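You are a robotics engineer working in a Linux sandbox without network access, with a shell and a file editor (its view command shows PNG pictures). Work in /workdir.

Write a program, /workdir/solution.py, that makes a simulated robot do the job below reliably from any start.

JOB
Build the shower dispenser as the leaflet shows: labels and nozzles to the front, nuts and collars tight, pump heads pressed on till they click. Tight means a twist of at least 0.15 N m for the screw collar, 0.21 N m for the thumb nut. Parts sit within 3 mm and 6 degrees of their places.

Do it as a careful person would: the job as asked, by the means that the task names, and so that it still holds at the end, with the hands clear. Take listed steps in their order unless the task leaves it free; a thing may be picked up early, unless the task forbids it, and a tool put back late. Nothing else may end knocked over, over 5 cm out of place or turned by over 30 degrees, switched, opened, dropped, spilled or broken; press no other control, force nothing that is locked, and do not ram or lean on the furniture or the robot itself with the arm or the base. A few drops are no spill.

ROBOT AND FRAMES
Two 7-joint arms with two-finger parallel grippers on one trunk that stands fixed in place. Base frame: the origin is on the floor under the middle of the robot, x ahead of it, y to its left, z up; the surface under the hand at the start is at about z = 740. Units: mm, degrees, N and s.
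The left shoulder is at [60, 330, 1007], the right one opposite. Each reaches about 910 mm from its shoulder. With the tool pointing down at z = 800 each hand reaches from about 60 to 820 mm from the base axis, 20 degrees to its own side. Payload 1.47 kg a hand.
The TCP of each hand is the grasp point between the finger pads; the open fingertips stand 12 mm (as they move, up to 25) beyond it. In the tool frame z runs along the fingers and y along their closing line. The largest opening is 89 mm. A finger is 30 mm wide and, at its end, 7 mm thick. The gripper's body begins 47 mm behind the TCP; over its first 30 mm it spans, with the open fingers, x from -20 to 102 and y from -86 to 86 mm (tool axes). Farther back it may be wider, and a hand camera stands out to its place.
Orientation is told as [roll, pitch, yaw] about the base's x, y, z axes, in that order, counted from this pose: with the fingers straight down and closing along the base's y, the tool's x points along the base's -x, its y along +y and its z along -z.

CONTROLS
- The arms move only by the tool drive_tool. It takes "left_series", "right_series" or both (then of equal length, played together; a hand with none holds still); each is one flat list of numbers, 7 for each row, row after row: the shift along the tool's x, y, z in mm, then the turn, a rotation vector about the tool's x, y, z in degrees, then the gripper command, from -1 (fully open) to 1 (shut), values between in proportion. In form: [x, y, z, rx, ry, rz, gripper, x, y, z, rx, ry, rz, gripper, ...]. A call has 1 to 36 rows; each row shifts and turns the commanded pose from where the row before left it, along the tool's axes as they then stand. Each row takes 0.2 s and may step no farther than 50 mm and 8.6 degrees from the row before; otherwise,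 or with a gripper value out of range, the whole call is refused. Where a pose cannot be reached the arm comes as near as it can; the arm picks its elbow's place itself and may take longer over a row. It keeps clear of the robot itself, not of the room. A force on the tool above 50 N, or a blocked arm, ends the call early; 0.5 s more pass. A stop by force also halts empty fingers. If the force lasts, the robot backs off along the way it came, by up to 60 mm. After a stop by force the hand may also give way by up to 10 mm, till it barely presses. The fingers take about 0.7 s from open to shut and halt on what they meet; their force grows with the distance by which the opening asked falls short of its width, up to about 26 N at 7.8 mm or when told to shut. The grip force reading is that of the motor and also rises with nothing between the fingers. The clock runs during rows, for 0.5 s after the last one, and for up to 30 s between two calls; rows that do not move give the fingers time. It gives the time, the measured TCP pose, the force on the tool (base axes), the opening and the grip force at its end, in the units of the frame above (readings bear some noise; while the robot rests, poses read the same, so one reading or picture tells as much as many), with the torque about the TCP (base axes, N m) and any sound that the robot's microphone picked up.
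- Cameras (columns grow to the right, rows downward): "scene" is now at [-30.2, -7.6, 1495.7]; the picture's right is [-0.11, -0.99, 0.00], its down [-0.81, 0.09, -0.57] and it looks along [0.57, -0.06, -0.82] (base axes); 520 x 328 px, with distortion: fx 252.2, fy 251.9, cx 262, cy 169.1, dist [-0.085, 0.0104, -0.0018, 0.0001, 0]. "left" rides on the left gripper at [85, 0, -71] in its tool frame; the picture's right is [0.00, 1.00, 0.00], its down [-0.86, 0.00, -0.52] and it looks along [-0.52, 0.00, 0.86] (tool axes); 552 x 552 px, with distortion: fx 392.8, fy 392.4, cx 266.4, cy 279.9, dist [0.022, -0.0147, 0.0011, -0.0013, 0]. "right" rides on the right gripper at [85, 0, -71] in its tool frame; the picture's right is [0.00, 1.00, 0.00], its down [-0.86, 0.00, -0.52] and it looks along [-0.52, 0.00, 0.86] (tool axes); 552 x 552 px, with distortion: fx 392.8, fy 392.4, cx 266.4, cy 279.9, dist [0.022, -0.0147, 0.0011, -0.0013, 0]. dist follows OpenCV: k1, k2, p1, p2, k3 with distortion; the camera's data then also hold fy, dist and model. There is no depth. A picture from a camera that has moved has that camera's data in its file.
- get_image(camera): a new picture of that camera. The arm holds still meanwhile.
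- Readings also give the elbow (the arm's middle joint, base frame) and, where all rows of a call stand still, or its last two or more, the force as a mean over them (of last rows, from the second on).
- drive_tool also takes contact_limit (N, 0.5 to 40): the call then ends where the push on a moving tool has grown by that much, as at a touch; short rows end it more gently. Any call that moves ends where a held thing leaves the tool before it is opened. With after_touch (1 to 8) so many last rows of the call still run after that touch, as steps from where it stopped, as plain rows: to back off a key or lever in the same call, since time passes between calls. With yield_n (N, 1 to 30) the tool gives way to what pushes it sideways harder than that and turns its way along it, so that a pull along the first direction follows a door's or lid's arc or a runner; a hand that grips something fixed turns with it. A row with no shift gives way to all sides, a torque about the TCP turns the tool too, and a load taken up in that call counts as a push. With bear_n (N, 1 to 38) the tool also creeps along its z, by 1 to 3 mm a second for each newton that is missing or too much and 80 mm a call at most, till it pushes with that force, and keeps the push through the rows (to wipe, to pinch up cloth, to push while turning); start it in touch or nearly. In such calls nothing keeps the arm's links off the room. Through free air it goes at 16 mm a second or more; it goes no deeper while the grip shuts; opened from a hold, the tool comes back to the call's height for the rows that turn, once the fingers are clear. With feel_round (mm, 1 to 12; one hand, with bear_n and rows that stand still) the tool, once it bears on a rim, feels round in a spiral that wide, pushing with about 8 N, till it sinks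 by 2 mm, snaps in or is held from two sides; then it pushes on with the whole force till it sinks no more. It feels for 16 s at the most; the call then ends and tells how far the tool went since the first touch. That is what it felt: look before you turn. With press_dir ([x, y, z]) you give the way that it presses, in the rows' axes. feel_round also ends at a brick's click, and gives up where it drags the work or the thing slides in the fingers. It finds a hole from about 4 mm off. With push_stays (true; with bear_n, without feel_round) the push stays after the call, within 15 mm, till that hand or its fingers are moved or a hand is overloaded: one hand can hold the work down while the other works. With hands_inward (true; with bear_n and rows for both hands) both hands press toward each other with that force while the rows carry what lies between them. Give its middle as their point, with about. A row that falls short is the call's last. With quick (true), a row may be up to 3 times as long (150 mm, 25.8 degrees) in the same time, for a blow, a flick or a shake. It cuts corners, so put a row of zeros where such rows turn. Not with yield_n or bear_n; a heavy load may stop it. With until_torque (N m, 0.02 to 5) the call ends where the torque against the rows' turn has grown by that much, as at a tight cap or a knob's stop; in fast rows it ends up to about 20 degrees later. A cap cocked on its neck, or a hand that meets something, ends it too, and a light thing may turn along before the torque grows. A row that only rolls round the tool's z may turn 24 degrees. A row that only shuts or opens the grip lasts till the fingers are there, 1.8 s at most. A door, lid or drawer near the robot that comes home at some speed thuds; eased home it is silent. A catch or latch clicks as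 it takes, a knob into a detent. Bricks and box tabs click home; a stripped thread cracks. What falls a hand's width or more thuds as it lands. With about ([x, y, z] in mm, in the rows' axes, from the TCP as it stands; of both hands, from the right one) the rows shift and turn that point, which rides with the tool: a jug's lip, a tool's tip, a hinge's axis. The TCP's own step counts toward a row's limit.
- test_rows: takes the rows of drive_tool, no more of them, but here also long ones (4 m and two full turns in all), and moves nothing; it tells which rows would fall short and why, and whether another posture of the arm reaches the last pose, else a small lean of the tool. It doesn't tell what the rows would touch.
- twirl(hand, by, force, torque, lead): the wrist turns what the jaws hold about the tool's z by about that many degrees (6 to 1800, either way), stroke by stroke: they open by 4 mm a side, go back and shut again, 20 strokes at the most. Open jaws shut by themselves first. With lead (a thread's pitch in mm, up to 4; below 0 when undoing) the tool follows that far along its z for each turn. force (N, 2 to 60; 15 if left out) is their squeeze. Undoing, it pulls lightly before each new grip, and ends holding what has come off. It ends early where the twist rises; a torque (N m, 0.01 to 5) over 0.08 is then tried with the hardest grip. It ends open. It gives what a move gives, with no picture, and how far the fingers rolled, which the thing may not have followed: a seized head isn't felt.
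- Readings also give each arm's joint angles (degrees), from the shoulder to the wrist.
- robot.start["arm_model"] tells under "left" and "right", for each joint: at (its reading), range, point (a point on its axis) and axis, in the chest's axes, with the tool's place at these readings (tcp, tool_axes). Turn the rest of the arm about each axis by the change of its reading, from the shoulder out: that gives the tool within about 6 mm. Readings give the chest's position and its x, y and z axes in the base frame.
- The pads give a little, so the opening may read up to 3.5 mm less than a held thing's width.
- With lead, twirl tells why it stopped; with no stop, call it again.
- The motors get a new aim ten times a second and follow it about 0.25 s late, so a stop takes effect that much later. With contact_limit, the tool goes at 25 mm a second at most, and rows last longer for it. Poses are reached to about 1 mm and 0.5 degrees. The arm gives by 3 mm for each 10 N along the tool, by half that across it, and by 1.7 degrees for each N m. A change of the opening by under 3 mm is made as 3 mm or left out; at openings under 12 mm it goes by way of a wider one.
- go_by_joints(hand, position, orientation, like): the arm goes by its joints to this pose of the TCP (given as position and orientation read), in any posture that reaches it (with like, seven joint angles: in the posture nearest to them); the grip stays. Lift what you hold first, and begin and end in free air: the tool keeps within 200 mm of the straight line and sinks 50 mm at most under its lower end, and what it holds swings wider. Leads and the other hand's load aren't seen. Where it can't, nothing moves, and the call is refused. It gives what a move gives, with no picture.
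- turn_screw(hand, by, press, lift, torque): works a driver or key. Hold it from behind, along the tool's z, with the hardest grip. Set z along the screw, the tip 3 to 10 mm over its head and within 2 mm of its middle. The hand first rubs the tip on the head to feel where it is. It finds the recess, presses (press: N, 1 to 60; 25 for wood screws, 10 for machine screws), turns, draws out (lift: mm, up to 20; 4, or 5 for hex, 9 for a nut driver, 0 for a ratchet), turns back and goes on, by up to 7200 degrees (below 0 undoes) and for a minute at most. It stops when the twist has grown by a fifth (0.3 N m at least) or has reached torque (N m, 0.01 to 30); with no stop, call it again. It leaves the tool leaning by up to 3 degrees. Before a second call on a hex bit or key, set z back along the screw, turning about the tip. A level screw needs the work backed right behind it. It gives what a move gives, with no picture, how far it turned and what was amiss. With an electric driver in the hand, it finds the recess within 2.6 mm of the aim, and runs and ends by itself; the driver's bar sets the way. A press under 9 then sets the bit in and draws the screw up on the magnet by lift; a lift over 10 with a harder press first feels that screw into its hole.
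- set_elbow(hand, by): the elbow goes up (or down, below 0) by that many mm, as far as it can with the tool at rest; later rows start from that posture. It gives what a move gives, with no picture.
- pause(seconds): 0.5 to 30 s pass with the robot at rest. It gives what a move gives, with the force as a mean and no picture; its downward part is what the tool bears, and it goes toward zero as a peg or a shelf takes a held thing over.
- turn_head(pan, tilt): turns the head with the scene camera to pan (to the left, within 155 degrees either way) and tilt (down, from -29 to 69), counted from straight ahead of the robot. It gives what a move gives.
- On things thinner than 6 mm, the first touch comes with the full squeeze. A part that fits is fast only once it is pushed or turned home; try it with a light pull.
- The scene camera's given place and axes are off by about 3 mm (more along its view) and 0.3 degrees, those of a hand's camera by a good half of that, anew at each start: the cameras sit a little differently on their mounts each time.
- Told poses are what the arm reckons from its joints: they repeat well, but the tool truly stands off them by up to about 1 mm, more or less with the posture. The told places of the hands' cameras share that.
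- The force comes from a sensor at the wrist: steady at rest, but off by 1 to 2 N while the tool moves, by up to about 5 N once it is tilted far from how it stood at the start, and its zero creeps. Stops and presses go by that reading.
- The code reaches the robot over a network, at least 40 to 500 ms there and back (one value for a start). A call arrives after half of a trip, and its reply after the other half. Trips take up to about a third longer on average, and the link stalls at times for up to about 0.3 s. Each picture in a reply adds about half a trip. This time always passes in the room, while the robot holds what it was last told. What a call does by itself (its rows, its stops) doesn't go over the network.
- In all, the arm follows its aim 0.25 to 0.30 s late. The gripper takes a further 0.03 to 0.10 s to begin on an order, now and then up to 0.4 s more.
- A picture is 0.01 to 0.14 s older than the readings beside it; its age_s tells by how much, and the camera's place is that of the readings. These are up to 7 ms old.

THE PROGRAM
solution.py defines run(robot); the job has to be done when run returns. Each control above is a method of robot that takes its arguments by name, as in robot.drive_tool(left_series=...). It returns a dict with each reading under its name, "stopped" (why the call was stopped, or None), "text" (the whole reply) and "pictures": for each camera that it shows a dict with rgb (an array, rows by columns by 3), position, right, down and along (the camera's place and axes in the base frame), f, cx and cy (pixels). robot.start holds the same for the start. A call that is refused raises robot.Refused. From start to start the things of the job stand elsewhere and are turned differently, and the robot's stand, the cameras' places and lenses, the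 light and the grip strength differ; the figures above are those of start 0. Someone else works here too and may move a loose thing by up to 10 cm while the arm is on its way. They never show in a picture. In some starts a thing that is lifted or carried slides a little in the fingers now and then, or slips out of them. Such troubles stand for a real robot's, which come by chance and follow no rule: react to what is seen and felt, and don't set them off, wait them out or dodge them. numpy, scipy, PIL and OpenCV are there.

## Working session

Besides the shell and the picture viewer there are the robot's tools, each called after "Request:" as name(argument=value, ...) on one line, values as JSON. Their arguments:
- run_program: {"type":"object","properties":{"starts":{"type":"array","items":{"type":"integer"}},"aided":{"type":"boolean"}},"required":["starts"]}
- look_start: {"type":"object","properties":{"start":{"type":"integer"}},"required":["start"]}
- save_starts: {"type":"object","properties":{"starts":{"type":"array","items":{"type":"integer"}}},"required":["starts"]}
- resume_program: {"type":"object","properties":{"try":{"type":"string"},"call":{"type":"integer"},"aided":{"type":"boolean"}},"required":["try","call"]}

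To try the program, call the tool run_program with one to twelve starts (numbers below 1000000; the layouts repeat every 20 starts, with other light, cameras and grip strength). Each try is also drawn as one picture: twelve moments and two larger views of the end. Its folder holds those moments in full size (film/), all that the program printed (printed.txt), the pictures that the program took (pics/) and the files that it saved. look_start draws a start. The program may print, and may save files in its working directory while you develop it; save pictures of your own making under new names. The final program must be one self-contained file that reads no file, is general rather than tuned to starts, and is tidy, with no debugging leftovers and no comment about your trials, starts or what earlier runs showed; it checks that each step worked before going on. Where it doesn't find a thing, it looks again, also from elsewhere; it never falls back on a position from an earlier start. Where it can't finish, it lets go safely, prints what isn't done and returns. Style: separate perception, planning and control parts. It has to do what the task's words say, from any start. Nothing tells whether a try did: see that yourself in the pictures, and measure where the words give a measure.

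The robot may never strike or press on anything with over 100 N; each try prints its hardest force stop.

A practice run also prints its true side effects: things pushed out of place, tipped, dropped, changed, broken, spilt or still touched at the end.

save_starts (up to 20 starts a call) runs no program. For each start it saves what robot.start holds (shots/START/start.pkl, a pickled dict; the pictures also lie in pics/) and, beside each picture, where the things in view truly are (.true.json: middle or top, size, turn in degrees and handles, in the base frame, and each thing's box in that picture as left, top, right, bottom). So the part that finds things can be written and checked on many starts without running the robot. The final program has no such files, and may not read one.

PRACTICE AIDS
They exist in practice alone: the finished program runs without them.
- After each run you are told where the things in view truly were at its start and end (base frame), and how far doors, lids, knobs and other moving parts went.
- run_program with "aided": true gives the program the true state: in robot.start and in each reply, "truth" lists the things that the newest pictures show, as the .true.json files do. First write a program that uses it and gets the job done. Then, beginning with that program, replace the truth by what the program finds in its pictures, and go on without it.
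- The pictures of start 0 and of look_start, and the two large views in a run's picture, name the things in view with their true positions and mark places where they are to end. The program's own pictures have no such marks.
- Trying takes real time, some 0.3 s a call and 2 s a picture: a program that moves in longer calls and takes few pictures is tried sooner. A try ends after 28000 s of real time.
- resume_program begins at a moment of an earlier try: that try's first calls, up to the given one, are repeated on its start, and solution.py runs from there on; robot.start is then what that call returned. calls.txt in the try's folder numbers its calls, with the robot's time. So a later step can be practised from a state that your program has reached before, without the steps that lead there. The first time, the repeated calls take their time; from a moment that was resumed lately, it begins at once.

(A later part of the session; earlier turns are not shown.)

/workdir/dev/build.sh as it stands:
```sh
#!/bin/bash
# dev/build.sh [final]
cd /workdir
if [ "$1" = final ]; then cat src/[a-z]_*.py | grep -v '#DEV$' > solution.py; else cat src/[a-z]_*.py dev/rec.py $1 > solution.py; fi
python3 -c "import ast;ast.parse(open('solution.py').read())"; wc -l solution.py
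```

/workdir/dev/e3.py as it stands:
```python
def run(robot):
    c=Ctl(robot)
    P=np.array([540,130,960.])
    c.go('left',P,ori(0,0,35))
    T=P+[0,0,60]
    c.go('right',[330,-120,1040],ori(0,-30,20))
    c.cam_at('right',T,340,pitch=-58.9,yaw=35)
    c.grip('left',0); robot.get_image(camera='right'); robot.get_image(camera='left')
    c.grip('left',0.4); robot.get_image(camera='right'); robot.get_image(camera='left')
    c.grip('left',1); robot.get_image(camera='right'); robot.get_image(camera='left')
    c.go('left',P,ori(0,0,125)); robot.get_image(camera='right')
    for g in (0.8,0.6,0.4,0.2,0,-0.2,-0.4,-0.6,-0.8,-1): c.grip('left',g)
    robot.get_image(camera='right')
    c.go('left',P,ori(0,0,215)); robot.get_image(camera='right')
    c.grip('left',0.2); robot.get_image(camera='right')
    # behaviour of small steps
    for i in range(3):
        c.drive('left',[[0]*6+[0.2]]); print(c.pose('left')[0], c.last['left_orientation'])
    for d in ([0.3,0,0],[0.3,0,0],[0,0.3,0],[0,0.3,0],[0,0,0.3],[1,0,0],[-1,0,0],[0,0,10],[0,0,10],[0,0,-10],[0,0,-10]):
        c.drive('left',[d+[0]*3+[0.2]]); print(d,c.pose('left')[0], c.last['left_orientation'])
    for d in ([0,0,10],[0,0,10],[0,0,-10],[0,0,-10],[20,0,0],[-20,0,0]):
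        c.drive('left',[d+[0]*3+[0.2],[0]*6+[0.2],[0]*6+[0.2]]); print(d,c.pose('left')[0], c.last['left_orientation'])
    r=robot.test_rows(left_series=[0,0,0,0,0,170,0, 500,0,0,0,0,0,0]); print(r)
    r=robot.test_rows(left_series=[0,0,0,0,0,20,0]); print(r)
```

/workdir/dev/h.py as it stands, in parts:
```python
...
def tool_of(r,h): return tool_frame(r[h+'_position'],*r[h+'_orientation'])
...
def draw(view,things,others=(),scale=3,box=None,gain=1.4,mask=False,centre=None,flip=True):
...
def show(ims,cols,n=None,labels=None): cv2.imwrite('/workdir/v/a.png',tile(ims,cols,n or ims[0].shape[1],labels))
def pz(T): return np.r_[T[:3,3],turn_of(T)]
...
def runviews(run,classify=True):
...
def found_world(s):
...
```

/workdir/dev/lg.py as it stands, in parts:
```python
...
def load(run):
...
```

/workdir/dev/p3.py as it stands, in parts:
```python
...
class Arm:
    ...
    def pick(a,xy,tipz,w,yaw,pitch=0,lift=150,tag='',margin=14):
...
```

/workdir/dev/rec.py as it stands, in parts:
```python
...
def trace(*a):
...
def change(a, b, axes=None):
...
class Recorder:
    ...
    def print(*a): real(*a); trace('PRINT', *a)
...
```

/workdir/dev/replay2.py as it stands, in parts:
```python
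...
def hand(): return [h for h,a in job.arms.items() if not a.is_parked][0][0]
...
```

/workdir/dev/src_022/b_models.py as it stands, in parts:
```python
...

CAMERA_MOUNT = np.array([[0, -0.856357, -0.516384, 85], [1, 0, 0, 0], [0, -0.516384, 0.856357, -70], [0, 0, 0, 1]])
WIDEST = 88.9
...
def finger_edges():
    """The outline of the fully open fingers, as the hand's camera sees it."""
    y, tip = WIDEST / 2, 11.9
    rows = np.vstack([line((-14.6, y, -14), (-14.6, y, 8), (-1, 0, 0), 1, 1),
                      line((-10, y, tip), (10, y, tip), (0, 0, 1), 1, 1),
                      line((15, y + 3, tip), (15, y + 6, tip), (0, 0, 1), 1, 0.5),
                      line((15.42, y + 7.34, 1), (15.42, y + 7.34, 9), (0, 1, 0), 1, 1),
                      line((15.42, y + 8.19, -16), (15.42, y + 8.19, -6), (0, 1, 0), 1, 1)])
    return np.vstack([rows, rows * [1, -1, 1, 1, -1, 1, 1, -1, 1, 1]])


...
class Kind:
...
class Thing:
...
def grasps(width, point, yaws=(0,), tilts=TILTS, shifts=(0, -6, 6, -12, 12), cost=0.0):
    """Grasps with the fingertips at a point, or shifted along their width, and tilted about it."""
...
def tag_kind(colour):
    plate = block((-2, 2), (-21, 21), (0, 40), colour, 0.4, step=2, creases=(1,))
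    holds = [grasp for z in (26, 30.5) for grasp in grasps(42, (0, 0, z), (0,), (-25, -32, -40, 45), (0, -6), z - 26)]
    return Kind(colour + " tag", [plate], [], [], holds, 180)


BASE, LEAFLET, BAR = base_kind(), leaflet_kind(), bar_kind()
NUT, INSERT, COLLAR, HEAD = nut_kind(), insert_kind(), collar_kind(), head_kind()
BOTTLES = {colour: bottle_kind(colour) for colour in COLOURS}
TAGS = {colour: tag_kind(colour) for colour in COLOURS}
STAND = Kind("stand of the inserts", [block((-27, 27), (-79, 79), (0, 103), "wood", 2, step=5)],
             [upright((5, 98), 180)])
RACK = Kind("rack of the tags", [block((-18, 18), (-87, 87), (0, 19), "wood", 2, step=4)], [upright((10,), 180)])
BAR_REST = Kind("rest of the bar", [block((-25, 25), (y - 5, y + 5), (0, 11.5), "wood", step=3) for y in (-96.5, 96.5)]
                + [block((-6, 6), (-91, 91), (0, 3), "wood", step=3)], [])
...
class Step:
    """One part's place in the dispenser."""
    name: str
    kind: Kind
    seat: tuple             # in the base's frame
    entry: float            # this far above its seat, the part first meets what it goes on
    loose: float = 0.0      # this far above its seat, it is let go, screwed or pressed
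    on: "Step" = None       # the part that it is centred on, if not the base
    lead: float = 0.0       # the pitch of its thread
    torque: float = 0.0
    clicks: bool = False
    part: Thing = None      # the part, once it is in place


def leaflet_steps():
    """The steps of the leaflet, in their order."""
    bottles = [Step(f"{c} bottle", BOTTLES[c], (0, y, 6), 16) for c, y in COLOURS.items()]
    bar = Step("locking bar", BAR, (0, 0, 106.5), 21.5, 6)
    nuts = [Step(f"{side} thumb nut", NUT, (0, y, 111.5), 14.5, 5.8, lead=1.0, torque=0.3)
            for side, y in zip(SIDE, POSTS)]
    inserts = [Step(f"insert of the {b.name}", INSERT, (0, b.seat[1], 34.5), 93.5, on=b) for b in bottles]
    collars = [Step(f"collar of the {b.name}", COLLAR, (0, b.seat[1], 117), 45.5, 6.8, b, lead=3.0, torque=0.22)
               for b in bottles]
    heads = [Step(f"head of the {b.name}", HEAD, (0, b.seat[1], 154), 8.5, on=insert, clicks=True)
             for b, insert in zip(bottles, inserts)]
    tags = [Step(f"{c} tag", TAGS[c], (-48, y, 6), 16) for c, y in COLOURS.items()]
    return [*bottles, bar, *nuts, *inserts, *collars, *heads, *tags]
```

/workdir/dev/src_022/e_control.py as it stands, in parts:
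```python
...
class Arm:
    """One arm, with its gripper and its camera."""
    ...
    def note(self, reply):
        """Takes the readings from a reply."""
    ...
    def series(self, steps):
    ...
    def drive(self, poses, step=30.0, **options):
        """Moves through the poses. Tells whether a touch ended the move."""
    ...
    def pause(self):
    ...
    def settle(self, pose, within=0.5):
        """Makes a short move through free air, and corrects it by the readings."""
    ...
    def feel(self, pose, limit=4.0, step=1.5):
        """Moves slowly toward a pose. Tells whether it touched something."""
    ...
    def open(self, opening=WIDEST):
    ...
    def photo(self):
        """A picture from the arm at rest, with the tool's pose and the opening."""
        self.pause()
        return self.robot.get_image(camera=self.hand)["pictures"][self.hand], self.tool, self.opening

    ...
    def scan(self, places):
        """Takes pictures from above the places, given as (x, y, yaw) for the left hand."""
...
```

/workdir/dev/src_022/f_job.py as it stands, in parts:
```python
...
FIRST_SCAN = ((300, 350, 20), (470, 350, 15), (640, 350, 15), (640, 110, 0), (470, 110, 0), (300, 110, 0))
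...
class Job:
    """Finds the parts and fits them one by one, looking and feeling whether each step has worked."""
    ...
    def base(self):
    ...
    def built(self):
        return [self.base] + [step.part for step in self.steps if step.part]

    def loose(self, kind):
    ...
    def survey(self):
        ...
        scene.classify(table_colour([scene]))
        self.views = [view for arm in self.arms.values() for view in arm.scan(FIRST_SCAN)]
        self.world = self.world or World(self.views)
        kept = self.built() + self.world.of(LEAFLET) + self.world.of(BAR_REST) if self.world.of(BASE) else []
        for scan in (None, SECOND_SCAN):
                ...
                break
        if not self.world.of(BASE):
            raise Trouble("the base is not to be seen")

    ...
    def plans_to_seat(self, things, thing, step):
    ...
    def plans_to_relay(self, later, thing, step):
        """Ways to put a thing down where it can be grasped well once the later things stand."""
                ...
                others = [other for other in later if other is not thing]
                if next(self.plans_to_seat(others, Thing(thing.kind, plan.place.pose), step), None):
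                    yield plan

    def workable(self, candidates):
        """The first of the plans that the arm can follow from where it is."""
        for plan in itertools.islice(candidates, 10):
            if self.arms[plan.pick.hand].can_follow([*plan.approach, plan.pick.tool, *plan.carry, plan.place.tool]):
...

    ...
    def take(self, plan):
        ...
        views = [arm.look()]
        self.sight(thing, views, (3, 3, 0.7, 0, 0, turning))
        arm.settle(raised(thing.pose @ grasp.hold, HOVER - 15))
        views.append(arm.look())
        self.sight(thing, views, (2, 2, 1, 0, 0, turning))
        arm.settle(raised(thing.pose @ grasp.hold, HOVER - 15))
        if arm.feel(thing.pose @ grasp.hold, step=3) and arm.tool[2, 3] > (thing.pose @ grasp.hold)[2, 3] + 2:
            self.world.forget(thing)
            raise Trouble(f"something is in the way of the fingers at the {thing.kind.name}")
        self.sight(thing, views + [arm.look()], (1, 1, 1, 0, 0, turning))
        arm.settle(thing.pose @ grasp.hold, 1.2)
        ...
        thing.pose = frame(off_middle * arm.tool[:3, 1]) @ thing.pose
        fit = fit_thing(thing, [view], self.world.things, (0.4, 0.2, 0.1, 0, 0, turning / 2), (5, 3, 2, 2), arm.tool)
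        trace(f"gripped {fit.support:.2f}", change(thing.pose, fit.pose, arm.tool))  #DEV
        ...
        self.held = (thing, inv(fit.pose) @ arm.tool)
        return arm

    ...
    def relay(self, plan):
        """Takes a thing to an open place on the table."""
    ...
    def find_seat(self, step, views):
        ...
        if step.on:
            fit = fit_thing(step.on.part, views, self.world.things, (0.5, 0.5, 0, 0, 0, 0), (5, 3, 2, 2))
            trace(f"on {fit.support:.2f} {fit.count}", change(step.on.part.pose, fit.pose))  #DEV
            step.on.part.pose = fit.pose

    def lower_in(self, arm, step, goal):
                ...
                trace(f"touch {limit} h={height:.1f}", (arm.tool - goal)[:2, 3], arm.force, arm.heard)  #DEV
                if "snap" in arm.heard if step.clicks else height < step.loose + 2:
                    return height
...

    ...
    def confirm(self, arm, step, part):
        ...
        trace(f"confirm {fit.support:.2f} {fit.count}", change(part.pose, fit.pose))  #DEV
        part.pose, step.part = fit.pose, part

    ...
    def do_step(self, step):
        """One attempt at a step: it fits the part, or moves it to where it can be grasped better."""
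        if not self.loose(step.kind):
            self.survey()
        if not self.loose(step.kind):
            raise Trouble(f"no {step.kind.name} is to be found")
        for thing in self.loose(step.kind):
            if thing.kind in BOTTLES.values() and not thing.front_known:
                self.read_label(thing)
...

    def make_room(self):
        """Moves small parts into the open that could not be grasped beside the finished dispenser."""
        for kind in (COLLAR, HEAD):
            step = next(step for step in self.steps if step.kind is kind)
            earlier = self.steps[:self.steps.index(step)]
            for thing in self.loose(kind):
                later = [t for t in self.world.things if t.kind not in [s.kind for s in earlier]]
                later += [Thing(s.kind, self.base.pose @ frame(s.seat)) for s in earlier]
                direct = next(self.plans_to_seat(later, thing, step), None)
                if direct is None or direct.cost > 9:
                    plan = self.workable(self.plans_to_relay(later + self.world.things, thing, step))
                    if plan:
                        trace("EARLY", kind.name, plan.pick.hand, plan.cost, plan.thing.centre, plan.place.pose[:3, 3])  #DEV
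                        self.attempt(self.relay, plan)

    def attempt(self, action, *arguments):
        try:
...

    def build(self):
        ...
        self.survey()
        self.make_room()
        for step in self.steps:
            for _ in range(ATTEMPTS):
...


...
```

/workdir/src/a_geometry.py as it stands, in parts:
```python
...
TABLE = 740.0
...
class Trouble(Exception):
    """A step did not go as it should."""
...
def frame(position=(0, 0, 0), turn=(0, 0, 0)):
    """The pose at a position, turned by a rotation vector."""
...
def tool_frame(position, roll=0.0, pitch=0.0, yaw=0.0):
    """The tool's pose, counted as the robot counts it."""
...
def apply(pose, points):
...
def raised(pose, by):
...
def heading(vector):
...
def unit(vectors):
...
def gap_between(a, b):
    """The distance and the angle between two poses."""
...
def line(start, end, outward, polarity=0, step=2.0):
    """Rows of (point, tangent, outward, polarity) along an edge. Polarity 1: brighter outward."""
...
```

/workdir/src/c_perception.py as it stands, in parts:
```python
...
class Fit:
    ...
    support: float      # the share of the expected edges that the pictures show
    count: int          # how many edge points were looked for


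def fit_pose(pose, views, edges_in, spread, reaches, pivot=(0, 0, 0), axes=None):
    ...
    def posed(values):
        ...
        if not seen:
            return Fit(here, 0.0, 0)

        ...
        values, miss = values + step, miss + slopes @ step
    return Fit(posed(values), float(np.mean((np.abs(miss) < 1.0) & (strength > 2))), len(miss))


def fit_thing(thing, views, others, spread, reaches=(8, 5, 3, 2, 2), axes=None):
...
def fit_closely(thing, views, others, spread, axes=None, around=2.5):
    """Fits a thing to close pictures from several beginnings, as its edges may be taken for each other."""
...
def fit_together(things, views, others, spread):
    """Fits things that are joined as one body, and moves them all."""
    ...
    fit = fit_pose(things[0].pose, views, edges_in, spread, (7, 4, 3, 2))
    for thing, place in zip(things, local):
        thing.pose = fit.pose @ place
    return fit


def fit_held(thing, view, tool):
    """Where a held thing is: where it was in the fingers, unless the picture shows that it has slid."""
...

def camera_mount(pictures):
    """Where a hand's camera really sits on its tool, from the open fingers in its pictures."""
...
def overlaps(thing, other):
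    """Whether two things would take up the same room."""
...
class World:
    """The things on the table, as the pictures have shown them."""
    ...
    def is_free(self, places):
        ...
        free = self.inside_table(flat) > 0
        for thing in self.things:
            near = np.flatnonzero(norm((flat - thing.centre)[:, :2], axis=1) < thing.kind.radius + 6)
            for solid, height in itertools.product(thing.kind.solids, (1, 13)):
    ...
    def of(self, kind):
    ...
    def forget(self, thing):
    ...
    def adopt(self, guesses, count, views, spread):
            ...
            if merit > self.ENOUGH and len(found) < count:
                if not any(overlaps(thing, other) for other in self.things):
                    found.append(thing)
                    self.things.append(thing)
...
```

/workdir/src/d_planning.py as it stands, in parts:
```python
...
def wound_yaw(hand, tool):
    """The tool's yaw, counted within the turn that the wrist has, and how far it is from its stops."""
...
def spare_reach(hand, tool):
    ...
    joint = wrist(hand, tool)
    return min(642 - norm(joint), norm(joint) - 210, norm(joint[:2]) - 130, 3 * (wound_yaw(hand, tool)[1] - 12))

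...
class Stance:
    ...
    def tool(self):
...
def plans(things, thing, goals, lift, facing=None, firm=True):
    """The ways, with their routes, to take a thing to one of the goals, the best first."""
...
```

```bash
cd /workdir; python3 - <<'E'
def sub(f,a,b,n=1):
    s=open('src/'+f).read(); assert s.count(a)>=1,(f,a); open('src/'+f,'w').write(s.replace(a,b) if n==0 else s.replace(a,b,n))
def between(f,a,b,new):
    s=open('src/'+f).read(); i=s.index(a); j=s.index(b,i) if b else len(s); open('src/'+f,'w').write(s[:i]+new+s[j:])
sub('b_models.py',"0.856357, -70]","0.856357, -71]")
between('b_models.py',"    y, tip = WIDEST / 2, 11.9","    return np.vstack([rows","""    y, tip = WIDEST / 2, 10.9
    rows = np.vstack([line((-14.6, y, -15), (-14.6, y, 7), (-1, 0, 0), 1, 1),
                      line((-10, y, tip), (10, y, tip), (0, 0, 1), 1, 1),
                      line((15, y + 3, tip), (15, y + 6, tip), (0, 0, 1), 1, 0.5),
                      line((15.42, y + 7.34, 0), (15.42, y + 7.34, 8), (0, 1, 0), 1, 1),
                      line((15.42, y + 8.19, -17), (15.42, y + 8.19, -7), (0, 1, 0), 1, 1)])
""")
sub('b_models.py',"(0, 103), \"wood\"","(0, 104), \"wood\"")
between('b_models.py',"    holds = [grasp for z in (26, 30.5)","    return Kind(colour + \" tag\"","""    holds = [grasp for z in (27, 31) for tilts, cost in (((55, 62), -7), ((45, 35), -3), ((25, -25, -32, -40), 3))
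             for grasp in grasps(42, (0, 0, z), (0,), tilts, (0, -6, 6), cost + (z - 27) / 2)]
""")
sub('d_planning.py',"min(642 - norm(joint), norm(joint) - 210, norm(joint[:2]) - 130, 3 * (wound_yaw(hand, tool)[1] - 12))","min(642 - norm(joint), (norm(joint[:2]) - 135) / 3, 3 * (wound_yaw(hand, tool)[1] - 12))")
# perception
sub('c_perception.py',"""    count: int          # how many edge points were looked for
""","""    count: int          # how many edge points were looked for
    middle: np.ndarray  # their mean
""")
sub('c_perception.py',"return Fit(here, 0.0, 0)","return Fit(here, 0.0, 0, about[:3, 3])")
sub('c_perception.py',"""    return Fit(posed(values), float(np.mean((np.abs(miss) < 1.0) & (strength > 2))), len(miss))
""","""    middle = apply(posed(values), np.vstack([item[1][:, :3] for item in seen]).mean(0))
    return Fit(posed(values), float(np.mean((np.abs(miss) < 1.0) & (strength > 2))), len(miss), middle)


def weighed(before, fit, view, spread):
    \"\"\"Weighs a fit against the place known before: a picture tells direction well, and distance poorly.\"\"\"
    ray, known = unit(fit.middle - view.eye), np.diag(np.square(spread))
    shift = fit.middle - apply(before @ inv(fit.pose), fit.middle)
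    taken = known @ np.linalg.solve(known + 0.1 ** 2 * np.eye(3) + 1.5 ** 2 * np.outer(ray, ray), shift)
    return frame(taken - shift) @ fit.pose


def kept_level(before, fit, view):
    \"\"\"The fitted pose of a thing whose height is known.\"\"\"
    pose = weighed(before, fit, view, (20, 20, 0.5))
    return raised(pose, before[2, 3] - pose[2, 3])
""")
sub('c_perception.py',"""    for thing, place in zip(things, local):
        thing.pose = fit.pose @ place
    return fit
""","""    pose = kept_level(things[0].pose, fit, views[-1])
    for thing, place in zip(things, local):
        thing.pose = pose @ place
    return fit
""")
between('c_perception.py',"def fit_held(","def camera_mount",'''def fit_held(thing, view, tool, others=()):
    """Where a held thing is: it may have slid down between the pads, or turned between them."""
    slid = fit_closely(thing, [view], others, (5, 0.3, 5, 0, 0, 0.5), tool, 5)
    turned = fit_closely(thing, [view], others, (5, 0.3, 5, 0.5, 6, 2), tool, 5)
    trace(f"held {slid.support:.2f} {turned.support:.2f} {slid.count}", change(thing.pose, slid.pose), change(thing.pose, weighed(thing.pose, slid, view, (0.3, 0.3, 3)))[:3], change(thing.pose, turned.pose, tool)[3:])  #DEV
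    if turned.support > slid.support + 0.12 and gap_between(turned.pose, thing.pose)[1] > 2.5:
        return turned
    return replace(slid, pose=weighed(thing.pose, slid, view, (0.3, 0.3, 3)))


''')
sub('c_perception.py',"""        for thing in self.things:
            near = np.flatnonzero""","""        for thing in (thing for thing in self.things if thing.kind is not BAR_REST):
            near = np.flatnonzero""")
sub('c_perception.py',"""                if not any(overlaps(thing, other) for other in self.things):
                    found""","""                if not any(overlaps(thing, other) for other in self.things if other.kind is not BAR_REST):
                    found""")
# job
sub('f_job.py',"""        self.views = [view for arm in self.arms.values() for view in arm.scan(FIRST_SCAN)]
""","""        self.views.clear()
        self.views += [view for arm in self.arms.values() for view in arm.scan(FIRST_SCAN)]
""")
sub('f_job.py',"itertools.islice(candidates, 10)","itertools.islice(candidates, 20)")
sub('f_job.py',"""        thing.pose = fit.pose

    def take""","""        thing.pose = kept_level(thing.pose, fit, views[-1])

    def take""")
sub('f_job.py',"(3, 3, 0.7, 0, 0, turning)","(3, 3, 2, 0, 0, turning)")
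sub('f_job.py',"(2, 2, 1, 0, 0, turning)","(2, 2, 2, 0, 0, turning)")
sub('f_job.py',"(1, 1, 1, 0, 0, turning)","(1, 1, 2, 0, 0, turning)")
sub('f_job.py',"(thing.pose @ grasp.hold)[2, 3] + 2:","(thing.pose @ grasp.hold)[2, 3] + 3.5:")
between('f_job.py',"        fit = fit_thing(thing, [view], self.world.things, (0.4, 0.2, 0.1","        return arm","""        fit = fit_thing(thing, [view], self.world.things, (1, 0.2, 1, 0, 0, turning / 2), (6, 4, 3, 2, 2), arm.tool)
        trace(f"gripped {fit.support:.2f}", change(thing.pose, fit.pose), change(thing.pose, kept_level(thing.pose, fit, view), arm.tool))  #DEV
        self.world.forget(thing)
        self.held = (thing, inv(kept_level(thing.pose, fit, view)) @ arm.tool)
""")
sub('f_job.py',"""            fit = fit_thing(step.on.part, views, self.world.things, (0.5, 0.5, 0, 0, 0, 0), (5, 3, 2, 2))
            trace(f"on {fit.support:.2f} {fit.count}", change(step.on.part.pose, fit.pose))  #DEV
            step.on.part.pose = fit.pose
""","""            fit = fit_thing(step.on.part, views, self.world.things, (1, 1, 1, 0, 0, 0), (6, 4, 3, 2, 2))
            trace(f"on {fit.support:.2f} {fit.count}", change(step.on.part.pose, fit.pose)[:3], change(step.on.part.pose, kept_level(step.on.part.pose, fit, views[-1]))[:2])  #DEV
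            step.on.part.pose = kept_level(step.on.part.pose, fit, views[-1])
""")
sub('f_job.py',"height < step.loose + 2:","height < step.loose + step.slack:")
sub('b_models.py',"""    clicks: bool = False
""","""    clicks: bool = False
    slack: float = 4.0      # it has gone in if it is less than this above where it is let go
""")
sub('b_models.py',"45.5, 6.8, b, lead=3.0, torque=0.22)","45.5, 5.8, b, 3.0, 0.22, slack=2.2)")
sub('b_models.py',"14.5, 5.8, lead=1.0","14.5, 6.3, lead=1.0")
sub('f_job.py',"part.pose, step.part = fit.pose, part","part.pose, step.part = kept_level(part.pose, fit, view), part")
between('f_job.py',"    def make_room(self):","    def attempt",'''    def make_room(self):
        """Moves a small part into the open if it could not be grasped beside the finished dispenser."""
        for kind in (COLLAR, HEAD):
            step = next(step for step in self.steps if step.kind is kind)
            earlier = self.steps[:self.steps.index(step)]
            for thing in self.loose(kind):
                later = [t for t in self.world.things if t.kind not in [s.kind for s in earlier]]
                later += [Thing(s.kind, self.base.pose @ frame(s.seat)) for s in earlier]
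                direct = next(self.plans_to_seat(later, thing, step), None)
                if direct is None or direct.cost > 9:
                    plan = self.workable(self.plans_to_relay(later + self.world.things, thing, step))
                    if plan:
                        trace("EARLY", kind.name, plan.pick.hand, plan.cost, plan.thing.centre, plan.place.pose[:3, 3])  #DEV
                        self.relay(plan)

''')
sub('f_job.py',"""        if not self.loose(step.kind):
            raise Trouble(f"no {step.kind.name} is to be found")
""","""        if not self.loose(step.kind):
            raise Trouble(f"no {step.kind.name} is to be found")
        if step.kind in BOTTLES.values() and self.crowded:
            self.make_room()
            self.crowded = False
""")
sub('f_job.py',"""        self.make_room()
        for step in""","""        for step in""")
sub('f_job.py',"""        if not self.world.of(BASE):
            raise Trouble("the base""","""        self.crowded = True
        if not self.world.of(BASE):
            raise Trouble("the base""")
sub('f_job.py',"""                if next(self.plans_to_seat(others, Thing(thing.kind, plan.place.pose), step), None):
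""","""                onward = next(self.plans_to_seat(others, Thing(thing.kind, plan.place.pose), step), None)
                if onward and onward.cost < 9:
""")
E
cat > dev/q.py <<'E'
exec(open('/workdir/dev/h.py').read())
print([ (round(float(np.degrees(np.arcsin(g.hold[2,0])))),float(round(g.cost,1))) for g in TAGS['orange'].grasps])
for s in range(20):
    W=found_world(s); base=W.of(BASE)[0]; r=W.of(RACK)[0]; out=f'{s} '; t0=time.time()
    S=leaflet_steps()
    W.things=[t for t in W.things if t.kind not in [x.kind for x in S]]+[Thing(x.kind,base.pose@frame(x.seat)) for x in S[:-3]]+[Thing(TAGS[c],r.pose@frame((0,y,5))) for c,y in (('orange',0),('blue',-55),('green',55))]
    for st in S[-3:]:
        t=W.of(st.kind)[0]; goal=base.pose@frame(st.seat)
        p=next(plans(W.things,t,[goal],41,heading(goal[:3,0])),None)
        out+='NONE ' if p is None else f"{p.pick.hand[0]} tilt {np.degrees(np.arcsin(p.pick.tool[2,0])):.0f} c{p.pick.grasp.cost:.0f}+{p.pick.cost:.0f}+{p.place.cost:.0f} | "
        t.pose=goal
    print(out,round(time.time()-t0))
E
python3 dev/q.py
```

```text
[(55, 0.1), (62, 1.1), (35, 1.8), (55, 2.1), (55, 2.1), (45, 2.7), (35, 2.9), (62, 3.1), (62, 3.1), (35, 3.8), (55, 4.1), (45, 4.5), (45, 4.7), (35, 4.9), (62, 5.1), (45, 6.5), (25, 7.0), (-25, 7.0), (25, 7.3), (-25, 7.3), (-32, 7.6), (-40, 8.3), (-32, 8.4), (25, 9.0), (-25, 9.0), (25, 9.3), (-25, 9.3), (25, 9.3), (-25, 9.3), (-32, 9.6), (-40, 9.7), (-40, 10.3), (-32, 10.4), (25, 11.3), (-25, 11.3), (-40, 11.7)]
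0 l tilt 55 c0+6+3 | r tilt 55 c0+1+4 | l tilt 55 c0+0+4 |  3
1 l tilt 55 c0+6+3 | l tilt 55 c0+0+4 | l tilt -25 c7+1+1 |  3
2 r tilt 55 c0+5+3 | r tilt 55 c0+1+4 | l tilt 55 c0+1+4 |  3
3 l tilt -40 c8+6+0 | l tilt -25 c7+1+1 | r tilt 55 c0+1+4 |  4
4 l tilt -32 c10+5+0 | l tilt -25 c7+1+1 | l tilt -25 c7+1+1 |  7
5 l tilt 55 c0+5+3 | l tilt 55 c0+0+4 | l tilt 55 c0+0+4 |  2
6 r tilt 55 c0+5+3 | l tilt -32 c8+1+1 | r tilt 55 c0+1+4 |  3
7 l tilt -40 c8+6+0 | l tilt -25 c7+1+1 | l tilt -25 c7+1+1 |  6
8 r tilt 55 c0+5+3 | r tilt 55 c0+1+4 | l tilt 55 c0+2+4 |  2
9 l tilt -40 c8+7+0 | l tilt 55 c0+3+4 | r tilt 55 c0+1+4 |  2
10 r tilt 55 c0+5+3 | l tilt -25 c7+1+1 | r tilt 55 c0+1+4 |  2
11 l tilt -40 c8+6+0 | l tilt -32 c8+1+1 | r tilt 55 c0+2+4 |  5
12 r tilt 55 c0+5+3 | l tilt -25 c7+1+1 | r tilt 55 c0+1+4 |  2
13 l tilt -40 c8+7+0 | r tilt 55 c0+1+4 | l tilt 55 c0+2+4 |  5
14 l tilt 55 c0+5+3 | l tilt 55 c0+1+4 | l tilt 55 c0+1+4 |  4
15 r tilt 55 c0+7+3 | l tilt -32 c8+1+1 | r tilt 55 c0+1+4 |  3
16 l tilt 55 c0+6+3 | r tilt 55 c0+1+4 | l tilt 55 c0+0+4 |  3
17 l tilt 55 c0+6+3 | r tilt 55 c0+1+4 | l tilt 55 c0+0+4 |  4
18 r tilt 55 c0+5+3 | r tilt 55 c0+3+4 | r tilt 55 c0+1+4 |  2
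19 r tilt 55 c0+5+3 | r tilt 55 c0+1+4 | l tilt 55 c0+0+4 |  3
```

```bash
cd /workdir; cat > dev/mkx.py <<'E'
"""python3 dev/mkx.py X Y DONE [extra file]: build that starts with DONE steps already built"""
import sys,os
x,y,n=sys.argv[1:4]
open('/workdir/dev/x3.py','w').write(f'''
_winit = World.__init__
def _run(robot):
    job = Job(robot)
    def init(self, views):
        _winit(self, views)
        base = Thing(BASE, frame(({x}, {y}, TABLE))); self.things = [base]
        for step in job.steps[:{n}]:
            step.part = Thing(step.kind, base.pose @ frame(step.seat), True); self.things.append(step.part)
        fit_together(self.things, views, [], (5, 5, 1, 0, 0, 1)); fit_together(self.things, views, [], (5, 5, 1, 0, 0, 1))
    World.__init__ = init
    job.build()
    print("undone", [step.name for step in job.steps if not step.part])
'''+(open(sys.argv[4]).read() if len(sys.argv)>4 else ''))
os.system('/workdir/dev/build.sh dev/x3.py')
E
python3 dev/mkx.py 521 49 15; sed -n 915,918p runs/022_start27/calls.txt; grep -n "confirm" runs/022_start30/trace.txt | tail -1; grep -m1 -n short runs/022_start30/trace.txt
```

```text
1724 solution.py
915 2105.2 s drive_tool
916 2106.4 s go_by_joints
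917 2107.3 s test_rows
918 2107.8 s test_rows
220:857 confirm 0.80 154 [0.3,0.,0.9,0.,0.,0.5]
130:584 short right
```

Request:
resume_program(try="022_start27", call=916)

```text
start 27: the program ran to its end; ended at 2977 s after 595 calls; force stops 0; side effects: none; picture: runs/024_start27/film.png
truly, at the start (base frame, mm): shampoo refill bottle middle [427.0, 484.0, 801.0], turned 98.0 degrees; pump insert middle [533.0, -339.0, 815.0], turned -81.0 degrees; shampoo tag middle [280.0, 346.0, 765.0], turned -103.0 degrees; conditioner refill bottle middle [414.0, 392.0, 801.0], turned -4.0 degrees; pump insert middle [587.0, -330.0, 815.0], turned -81.0 degrees; conditioner tag middle [304.0, 454.0, 765.0], turned -103.0 degrees; body wash refill bottle middle [549.0, 273.0, 801.0], turned -59.0 degrees; pump insert middle [642.0, -322.0, 815.0], turned -81.0 degrees; body wash tag middle [292.0, 400.0, 765.0], turned -103.0 degrees; locking bar middle [295.0, 91.0, 754.0], turned -89.0 degrees; screw collar middle [279.0, -137.0, 748.0], turned -92.0 degrees; pump head middle [469.0, -104.0, 749.0], turned -100.0 degrees; screw collar middle [356.0, -202.0, 748.0], turned -100.0 degrees; pump head middle [583.0, -165.0, 749.0], turned -159.0 degrees; screw collar middle [318.0, -332.0, 748.0], turned -72.0 degrees; pump head middle [365.0, -90.0, 749.0], turned -110.0 degrees
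truly, at the end (base frame, mm): shampoo refill bottle middle [522.0, 118.0, 807.0], turned -88.0 degrees; pump insert middle [522.0, 118.0, 838.0], turned -58.0 degrees; shampoo tag middle [474.0, 118.0, 766.0], turned 90.0 degrees; conditioner refill bottle middle [522.0, 50.0, 807.0], turned -89.0 degrees; pump insert middle [522.0, 50.0, 838.0], turned -62.0 degrees; conditioner tag middle [485.0, 50.0, 775.0], turned 90.0 degrees; body wash refill bottle middle [522.0, -18.0, 807.0], turned -88.0 degrees; pump insert middle [522.0, -18.0, 838.0], turned -58.0 degrees; body wash tag middle [289.0, 399.0, 765.0], turned -103.0 degrees; locking bar middle [521.0, 49.0, 849.0], turned 90.0 degrees; screw collar middle [522.0, 50.0, 865.0], turned -106.0 degrees; pump head middle [511.0, 50.0, 903.0], turned -90.0 degrees; screw collar middle [522.0, 118.0, 865.0], turned -116.0 degrees; pump head middle [510.0, -18.0, 903.0], turned -90.0 degrees; screw collar middle [522.0, -18.0, 865.0], turned -119.0 degrees; pump head middle [511.0, 118.0, 903.0], turned -90.0 degrees
Trouble: the green tag does not go in.
Trouble: no green tag is to be found.
Trouble: no green tag is to be found.
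undone ['green tag', 'blue tag']
```

```bash
cd /workdir; cut -c1-150 runs/024_start27/trace.txt | head -60; python3 dev/lg.py 024_start27
```

```text
61 survey 22 []
62 PLAN orange tag left 14.9 [279.3,346.4,765.]
67 sight 0.96 0.92 84 [0.6,-0.2,-0.5,0.,0.,0.1]
73 sight 0.96 0.98 84 [-0.6,0.1,-0.7,0.,0.,-0.5]
77 sight 0.92 0.86 84 [-0.7,0.2,-0.5,0.,0.,0.4]
81 width 42.1 [0.1,-0.1,-0.2,-0.1,-0.1,0.1]
83 gripped 0.71 [0.,0.2,-0.4,0.7,-0.2,0.9] [0.2,-0.2,-0.1,0.,0.,-1.1]
89 held 0.74 0.99 87 [2.6,-0.1,-0.3,0.1,0.,-0.1] [0.1,-0.1,0.2] [0.,-7.,1.2]
89 built 0.81 334 [0.7,1.,0.6,0.,0.,-0.1]
94 held 0.87 0.76 85 [-0.4,0.,0.,0.,0.,0.] [0.,0.,-0.2] [0.,4.3,0.1]
94 built 0.72 567 [-0.8,0.,0.7,0.,0.,0.1]
99 touch 3.5 h=16.6 [-0.7,-0.8] [1.,-1.2,0.6] 
105 touch 3.5 h=16.5 [-0.4,-0.2] [0.8,-1.1,1.] 
111 touch 3.5 h=3.4 [0.5,-0.1] [1.7,-1.3,-0.9] 
115 confirm 0.90 84 [-0.2,0.,0.1,0.,0.,0.9]
119 PLAN green tag left 15.5 [303.5,453.7,765.]
124 sight 0.94 0.71 84 [-0.8,-0.2,-0.9,0.,0.,-0.3]
127 sight 0.94 0.83 84 [-0.9,0.,-0.8,0.,0.,0.]
134 sight 0.94 0.81 77 [-1.1,0.3,-0.9,0.,0.,-0.1]
136 width 42.1 [-0.1,0.1,-0.4,0.,0.2,0.]
138 gripped 0.80 [-0.3,0.1,-0.4,0.3,-0.1,0.4] [0.1,0.,-0.1,0.,0.,-0.5]
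147 held 0.73 0.98 91 [0.6,0.1,-0.1,0.1,0.,-0.2] [0.,0.1,0.] [0.1,-5.9,0.8]
147 built 0.67 517 [-1.6,0.5,-0.5,0.,0.,0.]
151 held 0.86 0.79 88 [-0.1,0.,0.,0.,0.,0.] [0.,0.,0.] [0.,4.6,0.]
151 built 0.66 881 [0.8,0.1,-0.5,0.,0.,0.]
156 touch 3.5 h=15.7 [0.3,-0.7] [0.7,-1.3,0.9] 
162 touch 3.5 h=16.0 [-0.3,-0.5] [0.7,-1.1,0.2] 
168 touch 3.5 h=15.5 [0.6,-0.3] [0.8,-1.3,0.4] 
172 touch 3.5 h=15.9 [-0.3,0.6] [0.8,-1.3,0.] 
175 touch 3.5 h=15.7 [-0.1,-0.3] [0.7,-1.1,0.1] 
181 touch 3.5 h=15.8 [0.3,-0.3] [0.6,-1.2,0.2] 
183 touch 3.5 h=15.8 [0.3,-0.3] [0.7,-1.2,0.6] 
189 touch 3.5 h=16.0 [-1.2,0.7] [0.7,-1.2,0.3] 
195 touch 3.5 h=16.0 [-0.4,-1.3] [0.6,-1.4,0.4] 
201 touch 3.5 h=15.8 [1.1,1.3] [0.9,-1.2,0.5] 
207 touch 3.5 h=15.7 [1.2,-0.2] [0.7,-1.6,0.4] 
210 touch 3.5 h=15.8 [-0.3,0.2] [1.,-1.,0.6] 
213 touch 3.5 h=15.8 [0.1,-1.3] [0.8,-1.5,0.3] 
216 touch 3.5 h=15.9 [-1.3,-0.6] [0.2,-1.7,0.3] 
216 PRINT Trouble: the green tag does not go in.
275 survey 20 ['green tag', 'blue tag']
345 survey 21 ['green tag']
400 survey 20 ['green tag', 'blue tag']
470 survey 21 ['green tag']
470 PRINT Trouble: no green tag is to be found.
525 survey 20 ['green tag', 'blue tag']
595 survey 21 ['green tag']
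595 PRINT Trouble: no green tag is to be found.
595 PRINT undone ['green tag', 'blue tag']
[(0, 7, 's'), (1, 11, 'l'), (2, 15, 'l'), (3, 19, 'l'), (4, 23, 'l'), (5, 27, 'l'), (6, 31, 'l'), (7, 38, 'r'), (8, 42, 'r'), (9, 46, 'r'), (10, 50, 'r'), (11, 54, 'r'), (12, 58, 'r'), (13, 67, 'l'), (14, 73, 'l'), (15, 77, 'l'), (16, 83, 'l'), (17, 89, 'l'), (18, 94, 'l'), (19, 115, 'l'), (20, 124, 'l'), (21, 127, 'l'), (22, 134, 'l'), (23, 138, 'l'), (24, 147, 'l'), (25, 151, 'l'), (26, 221, 's'), (27, 225, 'l'), (28, 229, 'l'), (29, 233, 'l'), (30, 237, 'l'), (31, 241, 'l'), (32, 245, 'l'), (33, 252, 'r'), (34, 256, 'r'), (35, 260, 'r'), (36, 264, 'r'), (37, 268, 'r'), (38, 272, 'r'), (39, 279, 'l'), (40, 283, 'l'), (41, 287, 'l'), (42, 291, 'l'), (43, 295, 'l'), (44, 299, 'l'), (45, 303, 'l'), (46, 307, 'l'), (47, 314, 'r'), (48, 318, 'r'), (49, 322, 'r'), (50, 326, 'r'), (51, 330, 'r'), (52, 334, 'r'), (53, 338, 'r'), (54, 342, 'r'), (55, 346, 's'), (56, 350, 'l'), (57, 354, 'l'), (58, 358, 'l'), (59, 362, 'l'), (60, 366, 'l'), (61, 370, 'l'), (62, 377, 'r'), (63, 381, 'r'), (64, 385, 'r'), (65, 389, 'r'), (66, 393, 'r'), (67, 397, 'r'), (68, 404, 'l'), (69, 408, 'l'), (70, 412, 'l'), (71, 416, 'l'), (72, 420, 'l'), (73, 424, 'l'), (74, 428, 'l'), (75, 432, 'l'), (76, 439, 'r'), (77, 443, 'r'), (78, 447, 'r'), (79, 451, 'r'), (80, 455, 'r'), (81, 459, 'r'), (82, 463, 'r'), (83, 467, 'r'), (84, 471, 's'), (85, 475, 'l'), (86, 479, 'l'), (87, 483, 'l'), (88, 487, 'l'), (89, 491, 'l'), (90, 495, 'l'), (91, 502, 'r'), (92, 506, 'r'), (93, 510, 'r'), (94, 514, 'r'), (95, 518, 'r'), (96, 522, 'r'), (97, 529, 'l'), (98, 533, 'l'), (99, 537, 'l'), (100, 541, 'l'), (101, 545, 'l'), (102, 549, 'l'), (103, 553, 'l'), (104, 557, 'l'), (105, 564, 'r'), (106, 568, 'r'), (107, 572, 'r'), (108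, 576, 'r'), (109, 580, 'r'), (110, 584, 'r'), (111, 588, 'r'), (112, 592, 'r')]
```

```bash
cd /workdir; python3 dev/lg.py 024_start27 "[15,16,17,19,23,25]" 3 500
```

```text
(no output)
```

View /workdir/v/a.png

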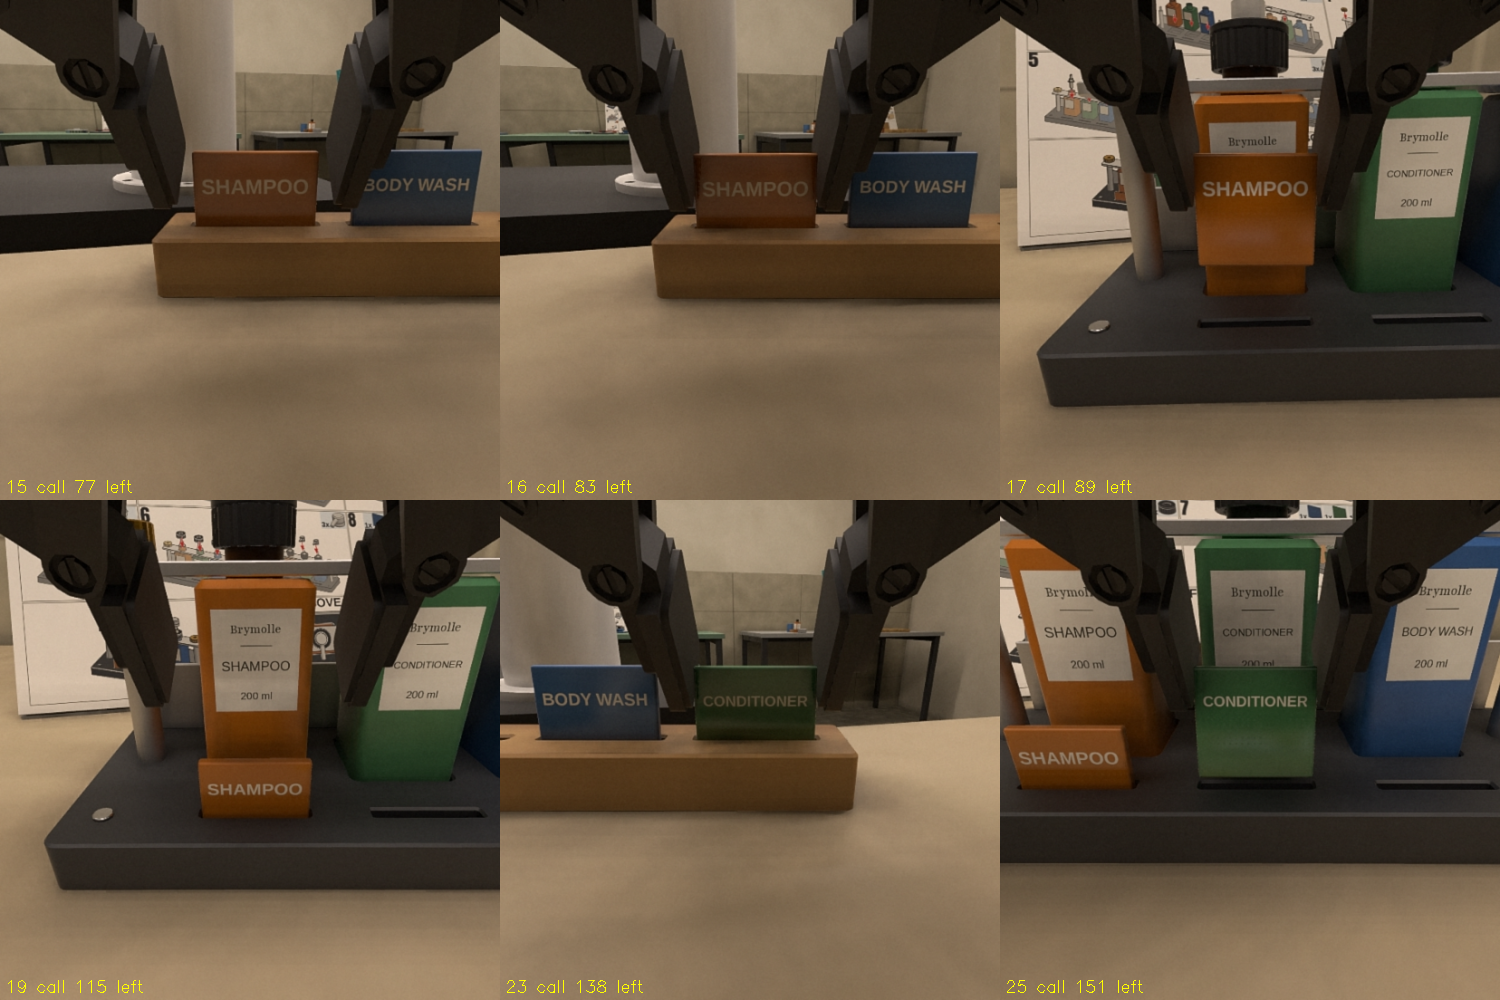

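```bash
cd /workdir; cat > dev/q.py <<'E'
exec(open('/workdir/dev/h.py').read())
V=runviews('024_start27',False); L=load('024_start27')
rack=Thing(RACK,frame((292,400,740),(0,0,-13)))
rack.pose=fit_thing(rack,V[1:7]+V[13:17],[],(3,3,0,0,0,2)).pose; print('rack',pz(rack.pose))
ims=[]
for c,xy,idx,held in (('orange',(280,346),(13,14,15,16),(17,18)),('green',(304,454),(20,21,22,23),(24,25))):
    t=Thing(TAGS[c],frame((*xy,745),(0,0,-13)))
    for i in idx:
        f=fit_closely(t,[V[i]],[rack],(3,3,3,0,0,2),t.pose); g=fit_thing(Thing(t.kind,f.pose),[V[i]],[rack],(3,3,3,2,6,2),(4,3,2,2,2),t.pose)
        print(c,i,round(f.support,2),change(t.pose,f.pose,t.pose),round(g.support,2),change(t.pose,g.pose,t.pose))
    hold=inv(V[idx[-1]].tool)@t.pose
    for i in held:
        t=Thing(TAGS[c],V[i].tool@hold)
        for p in (0,-6,6):
            u=Thing(t.kind,t.pose@frame((0,0,33),(0,p,0))@frame((0,0,-33)))
            g=fit_closely(u,[V[i]],[],(3,3,3,2,6,2),t.pose); print(' held',i,round(g.support,2),change(t.pose,g.pose,t.pose))
        ims.append(draw(V[i],[Thing(t.kind,g.pose)],scale=3,box=560))
show(ims,4,450)
for i in (83,111,113): print(i,pz(tool_of(L[i-1][2] if L[i][0]=='get_image' else L[i][2],'left'))[:3],L[i-1][2].get('left_orientation'))
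E
python3 dev/q.py
```

```text
rack [291.48 399.41 740.     0.     0.   -12.64]
orange 13 0.95 [-0.35  0.17 -0.73  0.    0.    0.05] 0.99 [ 0.81  0.11 -0.82 -0.   -2.04  0.17]
orange 14 0.96 [ 0.34  0.14 -0.52  0.    0.   -0.29] 0.95 [ 2.38  0.12 -0.46 -0.04 -3.34 -0.28]
orange 15 0.85 [-0.51  0.24 -0.59  0.    0.    0.03] 0.92 [ 0.6   0.47 -0.42  0.54 -2.76  0.1 ]
orange 16 0.78 [-1.27  0.19 -0.35  0.    0.   -0.25] 0.83 [-0.64  0.54 -0.63  1.26 -2.31 -0.18]
 held 17 0.99 [-2.72  0.18 -0.27  0.22  7.06 -0.34]
 held 17 0.99 [-2.73  0.19 -0.29  0.23  6.93 -0.33]
 held 17 0.99 [-2.72  0.18 -0.26  0.23  7.16 -0.36]
 held 18 0.76 [-1.44  0.12 -0.23 -0.03  2.14 -0.07]
 held 18 0.75 [-1.41  0.13 -0.25 -0.01  1.81 -0.01]
 held 18 0.75 [-2.39  0.13 -0.47  0.08  5.84  0.16]
green 20 0.75 [-1.08 -0.75 -1.26  0.    0.   -0.74] 0.9 [ 1.33 -0.69 -1.47  0.1  -5.02 -0.63]
green 21 0.86 [-1.21 -0.94 -0.92  0.    0.    0.01] 0.88 [-0.64 -0.95 -1.08 -0.05 -1.29  0.02]
green 22 0.95 [-1.09 -0.69 -0.73  0.    0.    0.12] 0.96 [-3.58 -0.94 -0.58 -0.4   3.98  0.4 ]
green 23 0.86 [-1.52 -1.06 -0.42  0.    0.   -0.36] 0.96 [ 0.13 -1.11 -0.24 -0.18 -6.02 -0.38]
 held 24 0.95 [-1.79 -1.   -0.31  0.1   6.1  -1.  ]
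 held 24 0.81 [-1.89 -0.64 -0.8  -0.07 -5.79 -0.77]
 held 24 0.95 [-1.79 -1.   -0.3   0.12  6.22 -1.02]
 held 25 0.88 [ 2.27 -1.03 -1.58 -0.03 -6.74 -0.21]
 held 25 0.82 [-1.97 -0.55 -0.89 -0.18 -6.12 -0.29]
 held 25 0.82 [-1.99 -1.09 -0.53 -0.11  4.45 -0.23]
83 [291.1 343.7 794. ] [0.2, -40.1, 167.1]
111 [467.9 117.1 800.2] [0.2, -33.2, -0.3]
113 [468.4 117.2 835.8] [0.1, -33.1, 0.0]
```

View /workdir/v/a.png

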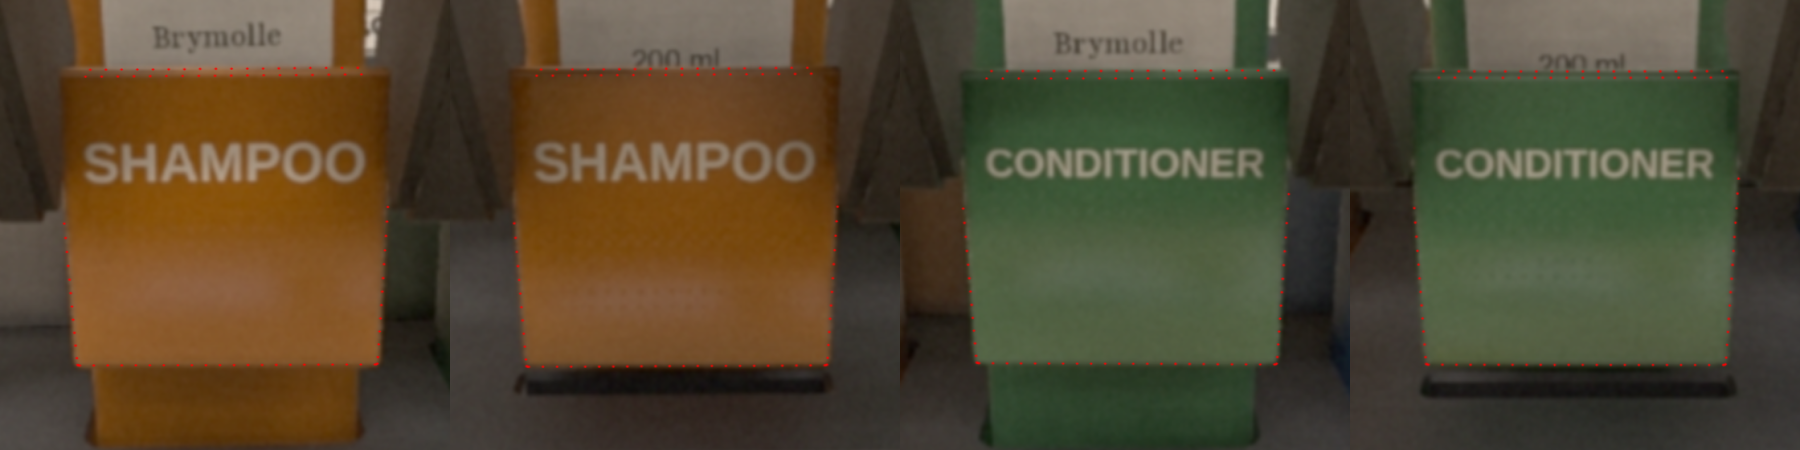

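```bash
cd /workdir; python3 - <<'E'
exec(open('/workdir/dev/h.py').read())
L=load('024_start27')
T=tool_of(L[137][2],'left'); print(L[137][2]['left_position'],L[137][2]['left_orientation'],L[150][2]['left_position'],L[150][2]['left_orientation'])
hold=inv(frame((302.9,453.3,745),(0,0,-12.8)))@T; print(pz(hold))
E
cat > dev/x2.py <<'E'

def run(robot):
    robot = Recorder(robot)
    arm = Arm(robot, "left"); arm.grip = 1.0
    goal = tool_frame((473.5 - OFFX, 50, 746 + OFFZ), 0, PITCH, 0)
    def rep(tag, r=None):
        arm.note(robot.pause(seconds=0.5))
        print(tag, np.round((arm.tool - goal)[:3, 3], 1), arm.force, (r or {}).get('stopped'))
    for off in ((0, 0), (-2, 0), (2, 0), (1, 1), (-1, -1)):
        arm.settle(frame((*off, 20)) @ goal, 0.4); rep('pre')
        arm.feel(frame((*off, 12)) @ goal, 2.5, 1); rep('touch')
        if arm.tool[2, 3] - goal[2, 3] > 14:
            down = (arm.tool[:3, :3].T @ [0, 0, -1.0]).tolist()
            r = arm.note(robot.drive_tool(**arm.series([[0] * 6] * 5), bear_n=5, feel_round=4, press_dir=down)); arm.aim = arm.tool
            rep('felt', r); print(r['text'][:r['text'].index('t:')][-300:] if not r['stopped'] else '')
        robot.get_image(camera='left')
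        arm.drive([raised(arm.aim, 22 - (arm.tool - goal)[2, 3])], 3)
E
```

```text
[314.0, 450.7, 798.2] [0.0, -39.8, 166.9] [467.3, 50.2, 821.3] [0.0, -33.8, 0.3]
[  11.4    -0.08   53.2  -169.16    0.44   61.23]
```

```bash
cd /workdir; sed -i 's/OFFX/11.4/; s/OFFZ/53.2/; s/PITCH/-39.8/' dev/x2.py; dev/build.sh dev/x2.py
```

```text
1728 solution.py
```

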